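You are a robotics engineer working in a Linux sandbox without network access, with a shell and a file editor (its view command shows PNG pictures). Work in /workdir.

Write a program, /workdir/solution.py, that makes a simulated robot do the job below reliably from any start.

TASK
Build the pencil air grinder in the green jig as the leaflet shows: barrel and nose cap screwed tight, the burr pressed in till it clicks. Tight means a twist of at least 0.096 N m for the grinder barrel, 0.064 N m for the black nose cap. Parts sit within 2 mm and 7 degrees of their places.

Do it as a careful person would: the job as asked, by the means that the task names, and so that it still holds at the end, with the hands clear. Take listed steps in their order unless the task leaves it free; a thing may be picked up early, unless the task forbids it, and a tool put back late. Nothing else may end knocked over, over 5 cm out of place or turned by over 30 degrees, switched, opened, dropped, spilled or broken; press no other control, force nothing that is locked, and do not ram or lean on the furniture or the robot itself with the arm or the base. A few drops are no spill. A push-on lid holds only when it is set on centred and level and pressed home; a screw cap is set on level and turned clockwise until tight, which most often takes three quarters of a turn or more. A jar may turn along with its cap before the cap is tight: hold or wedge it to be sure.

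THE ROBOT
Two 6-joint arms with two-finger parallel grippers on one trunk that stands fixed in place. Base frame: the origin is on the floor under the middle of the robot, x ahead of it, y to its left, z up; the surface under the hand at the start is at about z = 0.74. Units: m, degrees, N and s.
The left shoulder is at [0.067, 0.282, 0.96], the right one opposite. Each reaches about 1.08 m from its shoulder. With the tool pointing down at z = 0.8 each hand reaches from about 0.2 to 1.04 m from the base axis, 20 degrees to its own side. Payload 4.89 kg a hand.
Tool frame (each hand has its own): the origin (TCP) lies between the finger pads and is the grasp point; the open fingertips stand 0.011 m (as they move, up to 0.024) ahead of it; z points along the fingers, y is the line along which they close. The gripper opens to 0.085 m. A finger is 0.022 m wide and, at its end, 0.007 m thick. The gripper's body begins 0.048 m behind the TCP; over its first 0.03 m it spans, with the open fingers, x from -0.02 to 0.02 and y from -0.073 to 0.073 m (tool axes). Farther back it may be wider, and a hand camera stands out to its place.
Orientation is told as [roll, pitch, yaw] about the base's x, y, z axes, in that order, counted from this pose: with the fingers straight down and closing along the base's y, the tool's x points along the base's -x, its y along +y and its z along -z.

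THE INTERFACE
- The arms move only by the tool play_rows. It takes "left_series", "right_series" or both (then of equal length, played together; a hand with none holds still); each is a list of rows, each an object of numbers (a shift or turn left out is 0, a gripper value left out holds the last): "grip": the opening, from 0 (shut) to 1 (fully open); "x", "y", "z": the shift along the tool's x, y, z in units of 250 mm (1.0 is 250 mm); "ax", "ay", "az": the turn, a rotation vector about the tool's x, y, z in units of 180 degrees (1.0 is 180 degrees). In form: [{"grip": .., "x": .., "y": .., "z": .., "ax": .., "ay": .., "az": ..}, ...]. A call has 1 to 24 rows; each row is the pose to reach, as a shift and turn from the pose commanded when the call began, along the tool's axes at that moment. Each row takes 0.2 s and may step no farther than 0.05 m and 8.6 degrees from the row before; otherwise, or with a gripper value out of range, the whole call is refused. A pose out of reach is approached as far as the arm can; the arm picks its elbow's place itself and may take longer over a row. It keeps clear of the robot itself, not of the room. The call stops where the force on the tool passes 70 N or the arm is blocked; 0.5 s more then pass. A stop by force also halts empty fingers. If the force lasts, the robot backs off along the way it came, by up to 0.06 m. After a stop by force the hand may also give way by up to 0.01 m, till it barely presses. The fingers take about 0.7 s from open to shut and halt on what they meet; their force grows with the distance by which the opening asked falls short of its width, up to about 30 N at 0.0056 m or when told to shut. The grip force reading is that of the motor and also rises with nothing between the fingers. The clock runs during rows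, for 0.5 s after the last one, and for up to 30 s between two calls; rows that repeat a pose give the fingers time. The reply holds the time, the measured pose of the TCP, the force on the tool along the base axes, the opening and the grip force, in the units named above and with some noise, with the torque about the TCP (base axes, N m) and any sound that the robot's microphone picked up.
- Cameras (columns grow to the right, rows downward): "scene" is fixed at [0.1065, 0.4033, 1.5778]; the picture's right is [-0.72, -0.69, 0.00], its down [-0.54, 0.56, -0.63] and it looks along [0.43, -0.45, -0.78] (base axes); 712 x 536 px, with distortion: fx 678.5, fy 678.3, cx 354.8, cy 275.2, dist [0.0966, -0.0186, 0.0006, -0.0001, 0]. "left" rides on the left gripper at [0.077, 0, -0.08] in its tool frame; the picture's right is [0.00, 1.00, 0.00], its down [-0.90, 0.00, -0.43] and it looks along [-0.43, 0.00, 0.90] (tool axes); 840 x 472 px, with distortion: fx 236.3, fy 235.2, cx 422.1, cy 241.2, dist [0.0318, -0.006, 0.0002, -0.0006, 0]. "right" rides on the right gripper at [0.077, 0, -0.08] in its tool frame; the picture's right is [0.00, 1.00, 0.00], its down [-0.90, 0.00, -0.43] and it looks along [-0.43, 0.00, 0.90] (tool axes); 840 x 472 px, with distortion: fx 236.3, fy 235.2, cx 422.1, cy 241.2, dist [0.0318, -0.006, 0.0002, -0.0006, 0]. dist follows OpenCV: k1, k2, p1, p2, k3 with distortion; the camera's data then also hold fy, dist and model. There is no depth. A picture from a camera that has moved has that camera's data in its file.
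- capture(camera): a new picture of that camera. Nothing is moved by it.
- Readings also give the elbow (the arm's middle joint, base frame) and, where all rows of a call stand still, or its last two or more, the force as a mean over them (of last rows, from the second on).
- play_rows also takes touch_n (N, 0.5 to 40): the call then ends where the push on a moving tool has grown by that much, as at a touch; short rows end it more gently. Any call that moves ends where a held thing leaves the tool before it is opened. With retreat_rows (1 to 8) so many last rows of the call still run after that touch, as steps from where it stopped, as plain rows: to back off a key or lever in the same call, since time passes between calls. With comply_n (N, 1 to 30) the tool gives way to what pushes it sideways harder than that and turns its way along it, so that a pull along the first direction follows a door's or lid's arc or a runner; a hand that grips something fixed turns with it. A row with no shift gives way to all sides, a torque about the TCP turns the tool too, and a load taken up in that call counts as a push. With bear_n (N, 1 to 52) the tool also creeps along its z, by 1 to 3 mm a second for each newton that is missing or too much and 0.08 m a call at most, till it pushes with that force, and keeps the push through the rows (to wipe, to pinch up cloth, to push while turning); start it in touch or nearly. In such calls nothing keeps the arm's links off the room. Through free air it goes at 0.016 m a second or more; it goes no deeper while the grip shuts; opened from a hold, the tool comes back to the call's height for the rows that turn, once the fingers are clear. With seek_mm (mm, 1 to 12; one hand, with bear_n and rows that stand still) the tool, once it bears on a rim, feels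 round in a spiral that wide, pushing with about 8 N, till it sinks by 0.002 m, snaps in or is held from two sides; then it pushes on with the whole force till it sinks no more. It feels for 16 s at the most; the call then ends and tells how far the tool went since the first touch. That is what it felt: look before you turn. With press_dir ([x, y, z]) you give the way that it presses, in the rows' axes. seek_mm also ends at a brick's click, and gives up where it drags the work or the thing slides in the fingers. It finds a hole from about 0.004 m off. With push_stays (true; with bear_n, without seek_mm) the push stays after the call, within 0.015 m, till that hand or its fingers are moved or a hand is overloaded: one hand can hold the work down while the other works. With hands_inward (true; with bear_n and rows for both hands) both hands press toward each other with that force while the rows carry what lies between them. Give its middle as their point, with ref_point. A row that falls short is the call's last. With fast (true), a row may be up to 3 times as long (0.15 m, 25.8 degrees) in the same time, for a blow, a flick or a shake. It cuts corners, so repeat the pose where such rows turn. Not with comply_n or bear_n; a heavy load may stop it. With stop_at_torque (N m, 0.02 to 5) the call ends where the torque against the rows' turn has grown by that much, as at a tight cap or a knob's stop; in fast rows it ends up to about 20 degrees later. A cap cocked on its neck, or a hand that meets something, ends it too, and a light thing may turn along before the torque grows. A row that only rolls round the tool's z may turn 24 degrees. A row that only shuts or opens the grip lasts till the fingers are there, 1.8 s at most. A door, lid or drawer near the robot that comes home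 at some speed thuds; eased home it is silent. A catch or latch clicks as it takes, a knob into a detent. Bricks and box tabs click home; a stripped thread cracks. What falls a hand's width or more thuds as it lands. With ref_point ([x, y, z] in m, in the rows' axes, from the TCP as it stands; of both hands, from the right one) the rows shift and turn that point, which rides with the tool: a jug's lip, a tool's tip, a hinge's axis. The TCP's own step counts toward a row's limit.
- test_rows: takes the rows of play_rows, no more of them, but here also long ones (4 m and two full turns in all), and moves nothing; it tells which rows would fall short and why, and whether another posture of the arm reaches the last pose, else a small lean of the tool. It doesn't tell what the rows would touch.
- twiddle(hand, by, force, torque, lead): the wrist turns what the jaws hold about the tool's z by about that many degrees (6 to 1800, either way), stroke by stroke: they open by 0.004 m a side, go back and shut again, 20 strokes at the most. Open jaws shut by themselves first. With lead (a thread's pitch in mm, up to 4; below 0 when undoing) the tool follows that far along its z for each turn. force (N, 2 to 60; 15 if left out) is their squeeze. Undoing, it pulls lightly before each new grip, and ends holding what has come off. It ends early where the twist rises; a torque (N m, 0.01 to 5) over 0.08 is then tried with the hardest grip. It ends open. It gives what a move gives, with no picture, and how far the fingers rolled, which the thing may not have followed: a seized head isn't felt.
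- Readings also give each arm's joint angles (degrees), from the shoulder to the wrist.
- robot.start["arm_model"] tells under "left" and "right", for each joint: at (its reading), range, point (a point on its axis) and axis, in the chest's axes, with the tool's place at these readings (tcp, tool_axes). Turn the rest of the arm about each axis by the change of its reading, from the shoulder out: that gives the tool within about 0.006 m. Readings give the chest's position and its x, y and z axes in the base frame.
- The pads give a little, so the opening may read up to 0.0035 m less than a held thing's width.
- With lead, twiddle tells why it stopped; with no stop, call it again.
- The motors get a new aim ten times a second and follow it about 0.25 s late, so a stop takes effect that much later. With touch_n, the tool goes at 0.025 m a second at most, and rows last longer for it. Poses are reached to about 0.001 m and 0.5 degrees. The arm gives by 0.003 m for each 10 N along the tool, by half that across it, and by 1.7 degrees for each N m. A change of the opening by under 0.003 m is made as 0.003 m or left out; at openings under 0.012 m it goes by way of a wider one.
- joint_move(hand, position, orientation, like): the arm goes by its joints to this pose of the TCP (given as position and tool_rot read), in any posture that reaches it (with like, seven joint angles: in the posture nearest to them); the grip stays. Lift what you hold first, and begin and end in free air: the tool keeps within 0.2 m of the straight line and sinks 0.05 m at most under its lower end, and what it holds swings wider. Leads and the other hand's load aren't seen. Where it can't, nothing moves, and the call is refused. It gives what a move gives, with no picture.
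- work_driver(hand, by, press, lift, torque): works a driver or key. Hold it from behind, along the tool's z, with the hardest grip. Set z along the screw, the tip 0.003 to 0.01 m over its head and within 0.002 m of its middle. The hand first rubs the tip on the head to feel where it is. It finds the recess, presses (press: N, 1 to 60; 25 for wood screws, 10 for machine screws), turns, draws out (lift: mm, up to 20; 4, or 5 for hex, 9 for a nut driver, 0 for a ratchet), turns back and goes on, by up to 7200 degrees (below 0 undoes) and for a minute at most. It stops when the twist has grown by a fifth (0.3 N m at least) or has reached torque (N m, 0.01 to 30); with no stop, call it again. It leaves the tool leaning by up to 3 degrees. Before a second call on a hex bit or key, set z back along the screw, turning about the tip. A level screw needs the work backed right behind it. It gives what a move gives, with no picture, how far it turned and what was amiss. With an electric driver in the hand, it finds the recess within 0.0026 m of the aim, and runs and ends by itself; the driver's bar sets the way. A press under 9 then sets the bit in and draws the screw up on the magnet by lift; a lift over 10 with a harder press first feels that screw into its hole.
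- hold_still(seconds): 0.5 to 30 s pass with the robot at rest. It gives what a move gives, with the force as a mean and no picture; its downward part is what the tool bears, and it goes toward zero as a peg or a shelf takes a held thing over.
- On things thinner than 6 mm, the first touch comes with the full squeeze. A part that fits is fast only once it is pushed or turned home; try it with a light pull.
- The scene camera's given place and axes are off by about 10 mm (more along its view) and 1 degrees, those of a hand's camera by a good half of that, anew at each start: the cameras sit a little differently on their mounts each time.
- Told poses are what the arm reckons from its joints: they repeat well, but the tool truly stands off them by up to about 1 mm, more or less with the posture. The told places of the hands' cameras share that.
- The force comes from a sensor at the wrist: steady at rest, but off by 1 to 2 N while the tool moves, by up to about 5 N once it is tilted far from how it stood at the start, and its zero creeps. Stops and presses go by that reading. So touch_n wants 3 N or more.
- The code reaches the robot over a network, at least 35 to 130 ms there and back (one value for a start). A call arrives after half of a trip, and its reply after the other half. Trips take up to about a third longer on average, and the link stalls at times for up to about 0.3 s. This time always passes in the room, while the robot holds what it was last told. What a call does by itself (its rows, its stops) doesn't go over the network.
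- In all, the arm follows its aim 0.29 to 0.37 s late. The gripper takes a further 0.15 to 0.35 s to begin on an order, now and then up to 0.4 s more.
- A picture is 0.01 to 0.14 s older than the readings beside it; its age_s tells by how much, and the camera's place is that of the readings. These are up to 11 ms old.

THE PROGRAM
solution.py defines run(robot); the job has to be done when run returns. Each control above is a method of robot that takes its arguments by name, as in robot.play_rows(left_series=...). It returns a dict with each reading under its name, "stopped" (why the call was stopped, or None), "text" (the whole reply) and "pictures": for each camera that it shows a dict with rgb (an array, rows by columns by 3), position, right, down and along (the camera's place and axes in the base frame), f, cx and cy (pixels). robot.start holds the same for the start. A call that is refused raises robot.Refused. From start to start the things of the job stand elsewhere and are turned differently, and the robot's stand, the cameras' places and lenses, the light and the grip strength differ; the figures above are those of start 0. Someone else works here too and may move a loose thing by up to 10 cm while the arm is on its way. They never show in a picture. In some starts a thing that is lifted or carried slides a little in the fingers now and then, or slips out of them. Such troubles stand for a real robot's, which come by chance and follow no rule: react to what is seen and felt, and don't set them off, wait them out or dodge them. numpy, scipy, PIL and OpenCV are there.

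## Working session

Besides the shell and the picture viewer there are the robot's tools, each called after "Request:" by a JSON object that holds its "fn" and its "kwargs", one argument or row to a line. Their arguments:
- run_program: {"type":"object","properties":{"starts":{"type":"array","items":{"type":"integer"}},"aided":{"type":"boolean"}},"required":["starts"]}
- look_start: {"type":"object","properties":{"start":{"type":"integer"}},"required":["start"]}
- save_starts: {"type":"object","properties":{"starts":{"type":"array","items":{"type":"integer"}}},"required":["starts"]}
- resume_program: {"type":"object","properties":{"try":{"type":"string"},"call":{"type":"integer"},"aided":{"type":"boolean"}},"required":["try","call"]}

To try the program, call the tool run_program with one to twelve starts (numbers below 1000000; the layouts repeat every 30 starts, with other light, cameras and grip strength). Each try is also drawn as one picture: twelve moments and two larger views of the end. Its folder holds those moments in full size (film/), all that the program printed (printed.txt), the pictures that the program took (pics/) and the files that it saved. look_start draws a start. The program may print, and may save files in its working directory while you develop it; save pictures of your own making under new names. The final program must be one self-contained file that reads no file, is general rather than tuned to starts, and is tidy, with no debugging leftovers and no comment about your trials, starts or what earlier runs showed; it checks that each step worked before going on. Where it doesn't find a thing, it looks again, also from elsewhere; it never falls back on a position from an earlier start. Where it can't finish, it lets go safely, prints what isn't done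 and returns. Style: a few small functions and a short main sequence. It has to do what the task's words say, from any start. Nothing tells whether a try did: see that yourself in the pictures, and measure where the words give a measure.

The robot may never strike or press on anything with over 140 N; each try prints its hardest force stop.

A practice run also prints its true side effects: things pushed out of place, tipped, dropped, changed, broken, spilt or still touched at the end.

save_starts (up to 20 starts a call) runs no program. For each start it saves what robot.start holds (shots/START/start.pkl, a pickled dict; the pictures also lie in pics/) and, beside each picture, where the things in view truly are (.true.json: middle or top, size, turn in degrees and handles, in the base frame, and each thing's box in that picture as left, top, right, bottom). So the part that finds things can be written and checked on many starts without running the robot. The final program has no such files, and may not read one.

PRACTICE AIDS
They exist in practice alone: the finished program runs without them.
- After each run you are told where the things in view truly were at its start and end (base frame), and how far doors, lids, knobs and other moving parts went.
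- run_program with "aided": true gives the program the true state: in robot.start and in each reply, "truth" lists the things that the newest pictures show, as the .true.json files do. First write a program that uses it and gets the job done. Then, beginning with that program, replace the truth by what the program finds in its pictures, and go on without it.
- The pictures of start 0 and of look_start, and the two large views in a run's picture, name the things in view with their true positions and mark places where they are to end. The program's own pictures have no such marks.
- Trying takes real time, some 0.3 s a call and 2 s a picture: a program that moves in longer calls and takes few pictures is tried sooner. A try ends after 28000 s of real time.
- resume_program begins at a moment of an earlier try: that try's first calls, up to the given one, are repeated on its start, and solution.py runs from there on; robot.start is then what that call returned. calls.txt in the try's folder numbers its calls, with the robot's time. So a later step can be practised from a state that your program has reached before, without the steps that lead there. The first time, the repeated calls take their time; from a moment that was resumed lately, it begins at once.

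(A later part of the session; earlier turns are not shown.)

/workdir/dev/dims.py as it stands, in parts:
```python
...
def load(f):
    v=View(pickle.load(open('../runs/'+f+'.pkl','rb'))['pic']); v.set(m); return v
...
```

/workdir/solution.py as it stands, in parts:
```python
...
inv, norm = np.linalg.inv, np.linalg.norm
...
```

Request:
{"fn": "run_program", "kwargs": {
  "starts": [3014,3015,3017,3019,3022,3023,3024,3025,3026,3027,3028,3029]
}}

```text
start 3014: the program ran to its end; ended at 1046 s after 453 calls; force stops 0; side effects: none; picture: runs/028_start3014/film.png
truly, at the start (base frame, m): inlet stem middle [0.744, -0.121, 0.75], turned 72.0 degrees; green seal middle [0.568, 0.224, 0.763], turned -88.0 degrees; ribbed throttle sleeve middle [0.63, 0.171, 0.771], turned -88.0 degrees; green seal middle [0.572, 0.114, 0.763], turned -88.0 degrees; red end plate middle [0.703, 0.041, 0.747], turned -122.0 degrees; vaned rotor middle [0.632, 0.116, 0.793], turned -88.0 degrees; brass liner middle [0.628, 0.226, 0.775], turned -88.0 degrees; blue-sealed bearing middle [0.628, -0.164, 0.765], turned -76.0 degrees; white silencer middle [0.686, -0.15, 0.768], turned -76.0 degrees; grinder barrel middle [0.713, -0.256, 0.797], turned -76.0 degrees; black nose cap middle [0.655, -0.271, 0.769], turned -76.0 degrees; golden burr middle [0.641, -0.217, 0.772], turned -76.0 degrees; left parts board middle [0.6, 0.17, 0.752], turned -88.0 degrees; right parts board middle [0.67, -0.21, 0.752], turned -76.0 degrees; leaflet middle [0.964, -0.036, 0.873], turned -104.0 degrees
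truly, at the end (base frame, m): inlet stem middle [0.698, -0.025, 0.788], turned 148.0 degrees; green seal middle [0.698, -0.025, 0.787], turned -89.0 degrees; ribbed throttle sleeve middle [0.698, -0.024, 0.799], turned -52.0 degrees; green seal middle [0.698, -0.024, 0.811], turned 5.0 degrees; red end plate middle [0.698, -0.025, 0.822], turned 78.0 degrees; vaned rotor middle [0.698, -0.025, 0.861], turned -96.0 degrees; brass liner middle [0.698, -0.025, 0.843], turned -93.0 degrees; blue-sealed bearing middle [0.698, -0.025, 0.861], turned -81.0 degrees; white silencer middle [0.698, -0.025, 0.872], turned -81.0 degrees; grinder barrel middle [0.698, -0.025, 0.85], turned -80.0 degrees; black nose cap middle [0.698, -0.025, 0.889], turned -76.0 degrees; golden burr middle [0.698, -0.025, 0.909], turned -75.0 degrees; left parts board middle [0.6, 0.17, 0.752], turned -88.0 degrees; right parts board middle [0.67, -0.21, 0.752], turned -76.0 degrees
Mishap: the second seal slipped out.
The grinder is built.

start 3015: the program ran to its end; ended at 855 s after 373 calls; force stops 0; side effects: none; picture: runs/028_start3015/film.png
truly, at the start (base frame, m): inlet stem middle [0.747, 0.128, 0.754], turned -91.0 degrees; green seal middle [0.679, 0.283, 0.763], turned -82.0 degrees; ribbed throttle sleeve middle [0.746, 0.237, 0.771], turned -82.0 degrees; green seal middle [0.694, 0.174, 0.763], turned -82.0 degrees; red end plate middle [0.812, 0.343, 0.747], turned 137.0 degrees; vaned rotor middle [0.754, 0.182, 0.793], turned -82.0 degrees; brass liner middle [0.739, 0.291, 0.775], turned -82.0 degrees; blue-sealed bearing middle [0.701, -0.124, 0.765], turned -101.0 degrees; white silencer middle [0.76, -0.136, 0.768], turned -101.0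 degrees; grinder barrel middle [0.739, -0.244, 0.797], turned -101.0 degrees; black nose cap middle [0.68, -0.232, 0.769], turned -101.0 degrees; golden burr middle [0.691, -0.178, 0.772], turned -101.0 degrees; right parts board middle [0.72, -0.184, 0.752], turned -101.0 degrees; left parts board middle [0.716, 0.233, 0.752], turned -82.0 degrees; leaflet middle [0.951, -0.06, 0.873], turned -99.0 degrees
truly, at the end (base frame, m): inlet stem middle [0.748, 0.025, 0.788], turned 88.0 degrees; ribbed throttle sleeve middle [0.748, 0.025, 0.799], turned -55.0 degrees; green seal middle [0.748, 0.025, 0.811], turned -83.0 degrees; red end plate middle [0.748, 0.025, 0.822], turned 136.0 degrees; vaned rotor middle [0.748, 0.025, 0.861], turned -83.0 degrees; brass liner middle [0.748, 0.025, 0.843], turned -83.0 degrees; blue-sealed bearing middle [0.748, 0.025, 0.861], turned -102.0 degrees; white silencer middle [0.748, 0.025, 0.872], turned -99.0 degrees; grinder barrel middle [0.748, 0.025, 0.85], turned -95.0 degrees; black nose cap middle [0.748, 0.025, 0.889], turned -101.0 degrees; golden burr middle [0.748, 0.025, 0.909], turned -103.0 degrees; left parts board middle [0.716, 0.233, 0.752], turned -82.0 degrees
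The grinder is built.

start 3017: the program ran to its end; ended at 831 s after 341 calls; force stops 0; side effects: none; picture: runs/028_start3017/film.png
truly, at the start (base frame, m): inlet stem middle [0.553, 0.073, 0.78], turned 160.0 degrees; green seal middle [0.428, 0.304, 0.763], turned -121.0 degrees; ribbed throttle sleeve middle [0.45, 0.226, 0.771], turned -121.0 degrees; green seal middle [0.371, 0.21, 0.763], turned -121.0 degrees; red end plate middle [0.46, -0.02, 0.747], turned 23.0 degrees; vaned rotor middle [0.422, 0.179, 0.793], turned -121.0 degrees; brass liner middle [0.479, 0.273, 0.775], turned -121.0 degrees; blue-sealed bearing middle [0.414, -0.169, 0.765], turned -53.0 degrees; white silencer middle [0.462, -0.133, 0.768], turned -53.0 degrees; grinder barrel middle [0.529, -0.22, 0.797], turned -53.0 degrees; black nose cap middle [0.481, -0.257, 0.769], turned -53.0 degrees; golden burr middle [0.448, -0.213, 0.772], turned -53.0 degrees; leaflet middle [0.827, -0.007, 0.873], turned -94.0 degrees; right parts board middle [0.472, -0.195, 0.752], turned -53.0 degrees; left parts board middle [0.425, 0.242, 0.752], turned -121.0 degrees
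truly, at the end (base frame, m): inlet stem middle [0.548, 0.025, 0.788], turned -152.0 degrees; green seal middle [0.548, 0.026, 0.787], turned -126.0 degrees; ribbed throttle sleeve middle [0.548, 0.025, 0.799], turned -117.0 degrees; green seal middle [0.548, 0.025, 0.811], turned -126.0 degrees; red end plate middle [0.548, 0.025, 0.822], turned 18.0 degrees; vaned rotor middle [0.548, 0.025, 0.861], turned -126.0 degrees; brass liner middle [0.548, 0.025, 0.843], turned -126.0 degrees; blue-sealed bearing middle [0.548, 0.025, 0.861], turned -54.0 degrees; white silencer middle [0.548, 0.025, 0.872], turned -54.0 degrees; grinder barrel middle [0.548, 0.025, 0.85], turned -57.0 degrees; black nose cap middle [0.548, 0.025, 0.889], turned -52.0 degrees; golden burr middle [0.548, 0.025, 0.909], turned -53.0 degrees; left parts board middle [0.425, 0.242, 0.752], turned -121.0 degrees; right parts board middle [0.472, -0.195, 0.752], turned -53.0 degrees
The grinder is built.

start 3019: the program ran to its end; ended at 868 s after 366 calls; force stops 0; side effects: none; picture: runs/028_start3019/film.png
truly, at the start (base frame, m): inlet stem middle [0.475, -0.22, 0.772], turned -122.0 degrees; green seal middle [0.436, 0.058, 0.763], turned -129.0 degrees; ribbed throttle sleeve middle [0.448, -0.022, 0.771], turned -129.0 degrees; green seal middle [0.367, -0.027, 0.763], turned -129.0 degrees; red end plate middle [0.641, 0.092, 0.747], turned 1.0 degrees; vaned rotor middle [0.413, -0.065, 0.793], turned -129.0 degrees; brass liner middle [0.483, 0.02, 0.775], turned -129.0 degrees; blue-sealed bearing middle [0.523, -0.214, 0.765], turned -88.0 degrees; white silencer middle [0.583, -0.213, 0.768], turned -88.0 degrees; grinder barrel middle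 [0.586, -0.323, 0.797], turned -88.0 degrees; black nose cap middle [0.527, -0.324, 0.769], turned -88.0 degrees; golden burr middle [0.525, -0.269, 0.772], turned -88.0 degrees; leaflet middle [0.798, -0.072, 0.873], turned -86.0 degrees; right parts board middle [0.555, -0.268, 0.752], turned -88.0 degrees; left parts board middle [0.425, -0.003, 0.752], turned -129.0 degrees
truly, at the end (base frame, m): inlet stem middle [0.548, -0.075, 0.788], turned -93.0 degrees; green seal middle [0.548, -0.075, 0.787], turned -127.0 degrees; ribbed throttle sleeve middle [0.548, -0.075, 0.799], turned -127.0 degrees; green seal middle [0.548, -0.075, 0.811], turned -135.0 degrees; red end plate middle [0.548, -0.075, 0.822], turned -6.0 degrees; vaned rotor middle [0.548, -0.074, 0.861], turned -136.0 degrees; brass liner middle [0.548, -0.074, 0.843], turned -136.0 degrees; blue-sealed bearing middle [0.548, -0.074, 0.861], turned -94.0 degrees; white silencer middle [0.548, -0.074, 0.872], turned -94.0 degrees; grinder barrel middle [0.548, -0.075, 0.85], turned -94.0 degrees; black nose cap middle [0.548, -0.075, 0.889], turned -88.0 degrees; golden burr middle [0.548, -0.074, 0.909], turned -88.0 degrees; right parts board middle [0.555, -0.268, 0.752], turned -88.0 degrees
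The grinder is built.

start 3022: the program ran to its end; ended at 771 s after 349 calls; force stops 0; side effects: none; picture: runs/028_start3022/film.png
truly, at the start (base frame, m): inlet stem middle [0.488, -0.045, 0.772], turned -153.0 degrees; green seal middle [0.591, 0.29, 0.763], turned -120.0 degrees; ribbed throttle sleeve middle [0.616, 0.212, 0.771], turned -120.0 degrees; green seal middle [0.536, 0.194, 0.763], turned -120.0 degrees; red end plate middle [0.549, 0.052, 0.747], turned 79.0 degrees; vaned rotor middle [0.588, 0.164, 0.793], turned -120.0 degrees; brass liner middle [0.643, 0.26, 0.775], turned -120.0 degrees; blue-sealed bearing middle [0.515, -0.115, 0.765], turned -90.0 degrees; white silencer middle [0.575, -0.115, 0.768], turned -90.0 degrees; grinder barrel middle [0.576, -0.225, 0.797], turned -90.0 degrees; black nose cap middle [0.516, -0.225, 0.769], turned -90.0 degrees; golden burr middle [0.515, -0.17, 0.772], turned -90.0 degrees; right parts board middle [0.545, -0.17, 0.752], turned -90.0 degrees; left parts board middle [0.589, 0.227, 0.752], turned -120.0 degrees; leaflet middle [0.863, 0.035, 0.873], turned -108.0 degrees
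truly, at the end (base frame, m): inlet stem middle [0.598, 0.025, 0.788], turned -151.0 degrees; green seal middle [0.598, 0.025, 0.787], turned -114.0 degrees; ribbed throttle sleeve middle [0.597, 0.025, 0.799], turned -109.0 degrees; green seal middle [0.597, 0.025, 0.811], turned -109.0 degrees; red end plate middle [0.598, 0.025, 0.822], turned 78.0 degrees; vaned rotor middle [0.598, 0.025, 0.861], turned -125.0 degrees; brass liner middle [0.598, 0.025, 0.843], turned -120.0 degrees; blue-sealed bearing middle [0.598, 0.025, 0.861], turned -90.0 degrees; white silencer middle [0.598, 0.025, 0.872], turned -90.0 degrees; grinder barrel middle [0.598, 0.025, 0.85], turned -90.0 degrees; black nose cap middle [0.598, 0.025, 0.889], turned -88.0 degrees; golden burr middle [0.598, 0.025, 0.909], turned -89.0 degrees; left parts board middle [0.589, 0.227, 0.752], turned -120.0 degrees; right parts board middle [0.545, -0.17, 0.752], turned -90.0 degrees
The grinder is built.

start 3023: the program ran to its end; ended at 797 s after 354 calls; force stops 0; side effects: none; picture: runs/028_start3023/film.png
truly, at the start (base frame, m): inlet stem middle [0.521, -0.166, 0.772], turned 174.0 degrees; green seal middle [0.514, 0.246, 0.763], turned -118.0 degrees; ribbed throttle sleeve middle [0.541, 0.17, 0.771], turned -118.0 degrees; green seal middle [0.462, 0.15, 0.763], turned -118.0 degrees; red end plate middle [0.592, 0.002, 0.747], turned -37.0 degrees; vaned rotor middle [0.515, 0.121, 0.793], turned -118.0 degrees; brass liner middle [0.567, 0.218, 0.775], turned -118.0 degrees; blue-sealed bearing middle [0.579, -0.086, 0.765], turned -87.0 degrees; white silencer middle [0.639, -0.083, 0.768], turned -87.0 degrees; grinder barrel middle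 [0.645, -0.193, 0.797], turned -87.0 degrees; black nose cap middle [0.585, -0.196, 0.769], turned -87.0 degrees; golden burr middle [0.582, -0.141, 0.772], turned -87.0 degrees; left parts board middle [0.515, 0.184, 0.752], turned -118.0 degrees; right parts board middle [0.612, -0.14, 0.752], turned -87.0 degrees; leaflet middle [0.84, 0.116, 0.873], turned -93.0 degrees
truly, at the end (base frame, m): inlet stem middle [0.648, 0.025, 0.788], turned -152.0 degrees; green seal middle [0.648, 0.025, 0.787], turned -114.0 degrees; ribbed throttle sleeve middle [0.648, 0.025, 0.799], turned -138.0 degrees; green seal middle [0.648, 0.025, 0.811], turned -123.0 degrees; red end plate middle [0.648, 0.025, 0.822], turned -40.0 degrees; vaned rotor middle [0.647, 0.025, 0.861], turned -122.0 degrees; brass liner middle [0.648, 0.025, 0.843], turned -121.0 degrees; blue-sealed bearing middle [0.648, 0.025, 0.861], turned -90.0 degrees; white silencer middle [0.648, 0.025, 0.872], turned -90.0 degrees; grinder barrel middle [0.648, 0.025, 0.85], turned -91.0 degrees; black nose cap middle [0.648, 0.025, 0.889], turned -85.0 degrees; golden burr middle [0.647, 0.025, 0.909], turned -87.0 degrees; left parts board middle [0.515, 0.184, 0.752], turned -118.0 degrees; right parts board middle [0.612, -0.14, 0.752], turned -87.0 degrees
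The grinder is built.

start 3024: the program ran to its end; ended at 833 s after 351 calls; force stops 0; side effects: none; picture: runs/028_start3024/film.png
truly, at the start (base frame, m): inlet stem middle [0.675, -0.203, 0.772], turned -152.0 degrees; green seal middle [0.636, 0.279, 0.763], turned -119.0 degrees; ribbed throttle sleeve middle [0.662, 0.201, 0.771], turned -119.0 degrees; green seal middle [0.582, 0.182, 0.763], turned -119.0 degrees; red end plate middle [0.518, -0.04, 0.747], turned -56.0 degrees; vaned rotor middle [0.635, 0.153, 0.793], turned -119.0 degrees; brass liner middle [0.688, 0.25, 0.775], turned -119.0 degrees; blue-sealed bearing middle [0.44, -0.182, 0.765], turned -83.0 degrees; white silencer middle [0.499, -0.174, 0.768], turned -83.0 degrees; grinder barrel middle [0.513, -0.283, 0.797], turned -83.0 degrees; black nose cap middle [0.454, -0.291, 0.769], turned -83.0 degrees; golden burr middle [0.447, -0.236, 0.772], turned -83.0 degrees; left parts board middle [0.635, 0.216, 0.752], turned -119.0 degrees; right parts board middle [0.476, -0.232, 0.752], turned -83.0 degrees; leaflet middle [0.854, -0.141, 0.873], turned -88.0 degrees
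truly, at the end (base frame, m): inlet stem middle [0.598, -0.025, 0.788], turned -151.0 degrees; green seal middle [0.598, -0.025, 0.787], turned -116.0 degrees; ribbed throttle sleeve middle [0.598, -0.025, 0.799], turned -116.0 degrees; green seal middle [0.598, -0.025, 0.811], turned -116.0 degrees; red end plate middle [0.598, -0.025, 0.822], turned -62.0 degrees; vaned rotor middle [0.598, -0.025, 0.861], turned -120.0 degrees; brass liner middle [0.598, -0.025, 0.843], turned -124.0 degrees; blue-sealed bearing middle [0.598, -0.025, 0.861], turned -88.0 degrees; white silencer middle [0.598, -0.025, 0.872], turned -79.0 degrees; grinder barrel middle [0.598, -0.025, 0.85], turned -87.0 degrees; black nose cap middle [0.598, -0.025, 0.889], turned -82.0 degrees; golden burr middle [0.598, -0.025, 0.909], turned -82.0 degrees; right parts board middle [0.476, -0.232, 0.752], turned -83.0 degrees; left parts board middle [0.635, 0.216, 0.752], turned -119.0 degrees
The grinder is built.

start 3025: the program ran to its end; ended at 811 s after 340 calls; force stops 0; side effects: none; picture: runs/028_start3025/film.png
truly, at the start (base frame, m): inlet stem middle [0.536, -0.1, 0.772], turned 170.0 degrees; green seal middle [0.553, 0.272, 0.763], turned -97.0 degrees; ribbed throttle sleeve middle [0.606, 0.21, 0.771], turned -97.0 degrees; green seal middle [0.54, 0.162, 0.763], turned -97.0 degrees; red end plate middle [0.504, 0.088, 0.747], turned 38.0 degrees; vaned rotor middle [0.6, 0.155, 0.793], turned -97.0 degrees; brass liner middle [0.613, 0.265, 0.775], turned -97.0 degrees; blue-sealed bearing middle [0.475, -0.233, 0.765], turned -58.0 degrees; white silencer middle [0.526, -0.202, 0.768], turned -58.0 degrees; grinder barrel middle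 [0.584, -0.295, 0.797], turned -58.0 degrees; black nose cap middle [0.533, -0.327, 0.769], turned -58.0 degrees; golden burr middle [0.504, -0.28, 0.772], turned -58.0 degrees; left parts board middle [0.577, 0.213, 0.752], turned -97.0 degrees; right parts board middle [0.529, -0.264, 0.752], turned -58.0 degrees; leaflet middle [0.828, 0.042, 0.873], turned -78.0 degrees
truly, at the end (base frame, m): inlet stem middle [0.598, -0.025, 0.788], turned -152.0 degrees; green seal middle [0.598, -0.025, 0.787], turned -101.0 degrees; ribbed throttle sleeve middle [0.598, -0.025, 0.799], turned -130.0 degrees; green seal middle [0.598, -0.025, 0.811], turned -100.0 degrees; red end plate middle [0.598, -0.025, 0.822], turned 33.0 degrees; vaned rotor middle [0.598, -0.025, 0.861], turned -99.0 degrees; brass liner middle [0.598, -0.025, 0.843], turned -100.0 degrees; blue-sealed bearing middle [0.598, -0.025, 0.861], turned -64.0 degrees; white silencer middle [0.598, -0.025, 0.872], turned -64.0 degrees; grinder barrel middle [0.598, -0.025, 0.85], turned -62.0 degrees; black nose cap middle [0.598, -0.025, 0.889], turned -60.0 degrees; golden burr middle [0.598, -0.025, 0.909], turned -59.0 degrees; right parts board middle [0.529, -0.264, 0.752], turned -58.0 degrees; left parts board middle [0.577, 0.213, 0.752], turned -97.0 degrees
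The grinder is built.

start 3026: the program ran to its end; ended at 792 s after 345 calls; force stops 0; side effects: none; picture: runs/028_start3026/film.png
truly, at the start (base frame, m): inlet stem middle [0.505, -0.201, 0.772], turned 35.0 degrees; green seal middle [0.465, 0.099, 0.763], turned -58.0 degrees; ribbed throttle sleeve middle [0.545, 0.084, 0.771], turned -58.0 degrees; green seal middle [0.523, 0.005, 0.763], turned -58.0 degrees; red end plate middle [0.487, 0.224, 0.747], turned 37.0 degrees; vaned rotor middle [0.574, 0.037, 0.793], turned -58.0 degrees; brass liner middle [0.516, 0.13, 0.775], turned -58.0 degrees; blue-sealed bearing middle [0.574, -0.181, 0.765], turned -91.0 degrees; white silencer middle [0.634, -0.183, 0.768], turned -91.0 degrees; grinder barrel middle [0.631, -0.293, 0.797], turned -91.0 degrees; black nose cap middle [0.571, -0.291, 0.769], turned -91.0 degrees; golden burr middle [0.572, -0.236, 0.772], turned -91.0 degrees; right parts board middle [0.602, -0.237, 0.752], turned -91.0 degrees; leaflet middle [0.808, -0.005, 0.873], turned -96.0 degrees; left parts board middle [0.52, 0.068, 0.752], turned -58.0 degrees
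truly, at the end (base frame, m): inlet stem middle [0.598, -0.075, 0.788], turned 28.0 degrees; green seal middle [0.598, -0.075, 0.787], turned -63.0 degrees; ribbed throttle sleeve middle [0.598, -0.075, 0.799], turned -63.0 degrees; green seal middle [0.598, -0.075, 0.811], turned -62.0 degrees; red end plate middle [0.598, -0.075, 0.822], turned 32.0 degrees; vaned rotor middle [0.598, -0.075, 0.861], turned -63.0 degrees; brass liner middle [0.598, -0.075, 0.843], turned -62.0 degrees; blue-sealed bearing middle [0.598, -0.075, 0.861], turned -121.0 degrees; white silencer middle [0.598, -0.075, 0.872], turned -95.0 degrees; grinder barrel middle [0.598, -0.075, 0.85], turned -96.0 degrees; black nose cap middle [0.598, -0.075, 0.889], turned -91.0 degrees; golden burr middle [0.598, -0.075, 0.909], turned -92.0 degrees; right parts board middle [0.602, -0.237, 0.752], turned -91.0 degrees
Mishap: the inlet stem slid 16 mm in the fingers.
The grinder is built.

start 3027: the program ran to its end; ended at 917 s after 407 calls; force stops 0; side effects: none; picture: runs/028_start3027/film.png
truly, at the start (base frame, m): inlet stem middle [0.841, -0.027, 0.75], turned -94.0 degrees; green seal middle [0.624, 0.188, 0.763], turned -71.0 degrees; ribbed throttle sleeve middle [0.699, 0.155, 0.771], turned -71.0 degrees; green seal middle [0.66, 0.084, 0.763], turned -71.0 degrees; red end plate middle [0.822, 0.16, 0.747], turned 153.0 degrees; vaned rotor middle [0.716, 0.103, 0.793], turned -71.0 degrees; brass liner middle [0.681, 0.207, 0.775], turned -71.0 degrees; blue-sealed bearing middle [0.677, -0.161, 0.765], turned -120.0 degrees; white silencer middle [0.729, -0.191, 0.768], turned -120.0 degrees; grinder barrel middle [0.674, -0.286,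 0.797], turned -120.0 degrees; black nose cap middle [0.622, -0.256, 0.769], turned -120.0 degrees; golden burr middle [0.649, -0.208, 0.772], turned -120.0 degrees; left parts board middle [0.67, 0.146, 0.752], turned -71.0 degrees; right parts board middle [0.675, -0.223, 0.752], turned -120.0 degrees
truly, at the end (base frame, m): inlet stem middle [0.748, -0.025, 0.788], turned 88.0 degrees; green seal middle [0.748, -0.025, 0.787], turned -75.0 degrees; ribbed throttle sleeve middle [0.748, -0.025, 0.799], turned -53.0 degrees; green seal middle [0.748, -0.025, 0.811], turned -76.0 degrees; red end plate middle [0.748, -0.025, 0.822], turned 150.0 degrees; vaned rotor middle [0.748, -0.025, 0.861], turned -75.0 degrees; brass liner middle [0.748, -0.025, 0.843], turned -76.0 degrees; blue-sealed bearing middle [0.748, -0.025, 0.861], turned -124.0 degrees; white silencer middle [0.748, -0.025, 0.872], turned -124.0 degrees; grinder barrel middle [0.748, -0.025, 0.85], turned -124.0 degrees; black nose cap middle [0.748, -0.025, 0.889], turned -101.0 degrees; golden burr middle [0.748, -0.025, 0.909], turned -120.0 degrees; right parts board middle [0.675, -0.223, 0.752], turned -120.0 degrees
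Mishap: the inlet stem slipped out.
Mishap: the brass liner slid 5 mm in the fingers.
The grinder is built.

start 3028: the program ran to its end; ended at 853 s after 369 calls; force stops 0; side effects: none; picture: runs/028_start3028/film.png
truly, at the start (base frame, m): inlet stem middle [0.643, -0.138, 0.772], turned -161.0 degrees; green seal middle [0.514, 0.217, 0.763], turned -126.0 degrees; ribbed throttle sleeve middle [0.531, 0.138, 0.771], turned -126.0 degrees; green seal middle [0.45, 0.128, 0.763], turned -126.0 degrees; red end plate middle [0.713, -0.084, 0.747], turned -166.0 degrees; vaned rotor middle [0.498, 0.093, 0.793], turned -126.0 degrees; brass liner middle [0.563, 0.182, 0.775], turned -126.0 degrees; blue-sealed bearing middle [0.543, -0.135, 0.765], turned -107.0 degrees; white silencer middle [0.601, -0.153, 0.768], turned -107.0 degrees; grinder barrel middle [0.569, -0.258, 0.797], turned -107.0 degrees; black nose cap middle [0.511, -0.24, 0.769], turned -107.0 degrees; golden burr middle [0.527, -0.188, 0.772], turned -107.0 degrees; right parts board middle [0.556, -0.196, 0.752], turned -107.0 degrees; left parts board middle [0.506, 0.155, 0.752], turned -126.0 degrees
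truly, at the end (base frame, m): inlet stem middle [0.598, -0.025, 0.788], turned -152.0 degrees; green seal middle [0.598, -0.025, 0.787], turned -129.0 degrees; ribbed throttle sleeve middle [0.598, -0.025, 0.799], turned -129.0 degrees; green seal middle [0.598, -0.025, 0.811], turned -130.0 degrees; red end plate middle [0.598, -0.025, 0.822], turned -163.0 degrees; vaned rotor middle [0.598, -0.025, 0.861], turned -115.0 degrees; brass liner middle [0.598, -0.025, 0.843], turned -130.0 degrees; blue-sealed bearing middle [0.598, -0.025, 0.861], turned -111.0 degrees; white silencer middle [0.598, -0.025, 0.872], turned -111.0 degrees; grinder barrel middle [0.598, -0.025, 0.85], turned -110.0 degrees; black nose cap middle [0.598, -0.025, 0.889], turned -108.0 degrees; golden burr middle [0.598, -0.025, 0.909], turned -107.0 degrees; right parts board middle [0.556, -0.196, 0.752], turned -107.0 degrees; left parts board middle [0.506, 0.155, 0.752], turned -126.0 degrees
The grinder is built.

start 3029: the program ran to its end; ended at 826 s after 350 calls; force stops 0; side effects: none; picture: runs/028_start3029/film.png
truly, at the start (base frame, m): inlet stem middle [0.599, 0.005, 0.772], turned -109.0 degrees; green seal middle [0.656, 0.179, 0.763], turned -74.0 degrees; ribbed throttle sleeve middle [0.729, 0.142, 0.771], turned -74.0 degrees; green seal middle [0.686, 0.073, 0.763], turned -74.0 degrees; red end plate middle [0.65, -0.106, 0.755], turned -32.0 degrees; vaned rotor middle [0.744, 0.089, 0.793], turned -74.0 degrees; brass liner middle [0.714, 0.195, 0.775], turned -74.0 degrees; blue-sealed bearing middle [0.532, -0.198, 0.765], turned -87.0 degrees; white silencer middle [0.592, -0.195, 0.768], turned -87.0 degrees; grinder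 barrel middle [0.597, -0.305, 0.797], turned -87.0 degrees; black nose cap middle [0.537, -0.308, 0.769], turned -87.0 degrees; golden burr middle [0.534, -0.253, 0.772], turned -87.0 degrees; right parts board middle [0.564, -0.252, 0.752], turned -87.0 degrees; left parts board middle [0.7, 0.134, 0.752], turned -74.0 degrees
truly, at the end (base frame, m): inlet stem middle [0.648, -0.075, 0.788], turned -93.0 degrees; green seal middle [0.648, -0.075, 0.787], turned -81.0 degrees; ribbed throttle sleeve middle [0.648, -0.075, 0.799], turned -67.0 degrees; green seal middle [0.648, -0.075, 0.811], turned -81.0 degrees; red end plate middle [0.648, -0.075, 0.822], turned 58.0 degrees; vaned rotor middle [0.648, -0.075, 0.861], turned -84.0 degrees; brass liner middle [0.648, -0.075, 0.843], turned -81.0 degrees; blue-sealed bearing middle [0.648, -0.075, 0.861], turned -95.0 degrees; white silencer middle [0.648, -0.075, 0.872], turned -95.0 degrees; grinder barrel middle [0.648, -0.075, 0.85], turned -89.0 degrees; black nose cap middle [0.648, -0.075, 0.889], turned -88.0 degrees; golden burr middle [0.648, -0.075, 0.909], turned -87.0 degrees; right parts board middle [0.564, -0.252, 0.752], turned -87.0 degrees
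The grinder is built.
```

```bash
cd /workdir && cmp solution.py runs/028_start3015/solution.py && echo same; python - <<'E'
import json,glob,cv2,numpy as np
c=np.array([.748,.025,.800]); best=[]
for f in sorted(glob.glob('/workdir/runs/028_start3015/pics/*.json')):
    j=json.load(open(f)); R=np.array([j['right'],j['down'],j['along']]); p=np.array(j['position'])
    def pr(q):
        l=R@(q-p); x=l[:2]/l[2]; r2=x@x; d=j.get('dist',[0]*5); return x*(1+d[0]*r2+d[1]*r2*r2)*j['f']+(j['cx'],j['cy']),l[2]
    (u,v),z=pr(c); n=int(f.split('/')[-1][:3])
    if z>0 and 20<u<820 and 15<v<455 and n>150 and 'scene' not in f:
        a,b=pr(np.array([.748,.025,.787]))[0],pr(np.array([.748,.025,.811]))[0]; best.append((np.linalg.norm(a-b),f,u,v,n))
ims=[]
for s,f,u,v,n in sorted(sorted(best)[::-1][:3]+sorted(b for b in best if b[4]>340)[::-1][:1],key=lambda b:b[4]):
    im=cv2.imread(f[:-4]+'png'); k=3.2
    im=cv2.warpAffine(im,np.array([[k,0,160-k*u],[0,k,160-k*v]]),(320,320),flags=cv2.INTER_CUBIC); im=(255*(im/255.)**.7).astype(np.uint8); cv2.putText(im,str(n),(3,14),0,.5,(255,255,255)); ims.append(im)
cv2.imwrite('/workdir/pics/a.png',np.hstack(ims))
E
```

```text
same
```

View /workdir/pics/a.png

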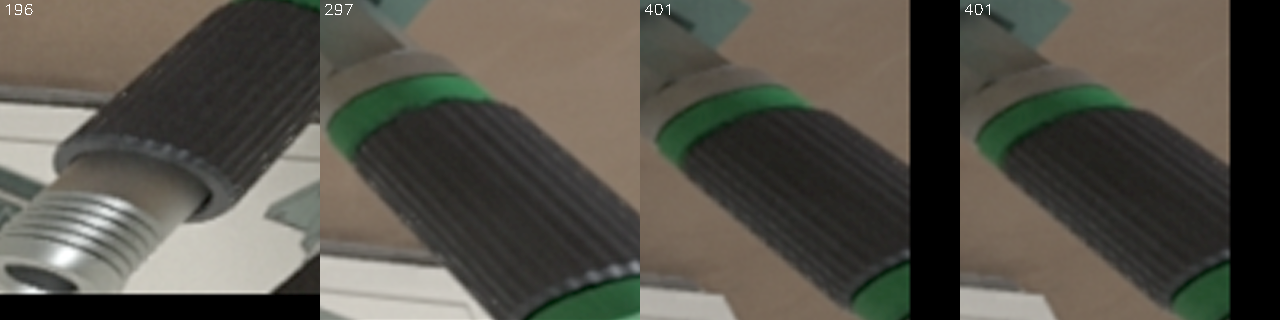

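View /workdir/runs/028_start3015/film.png

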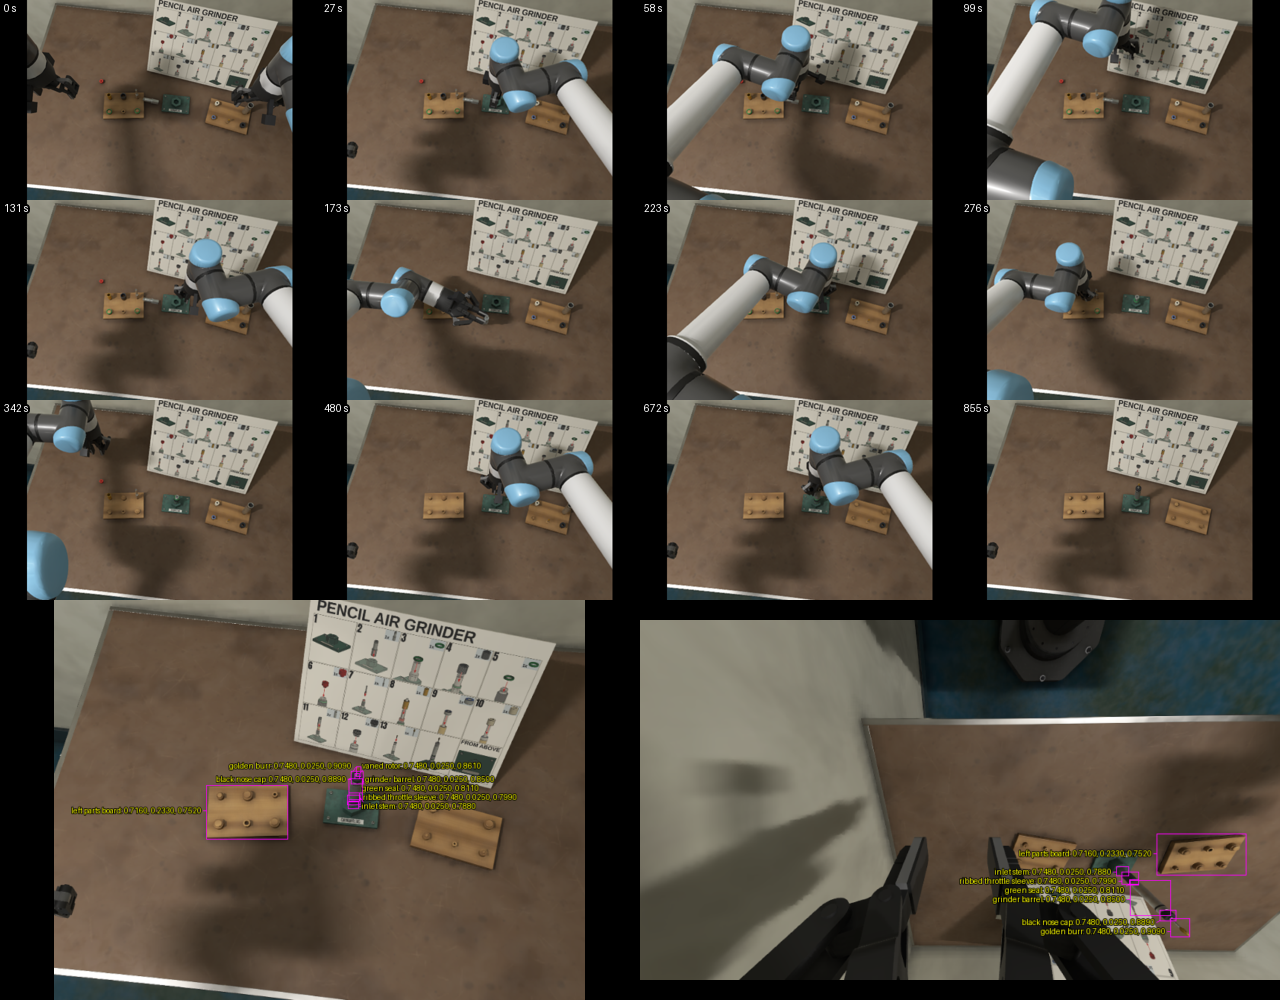

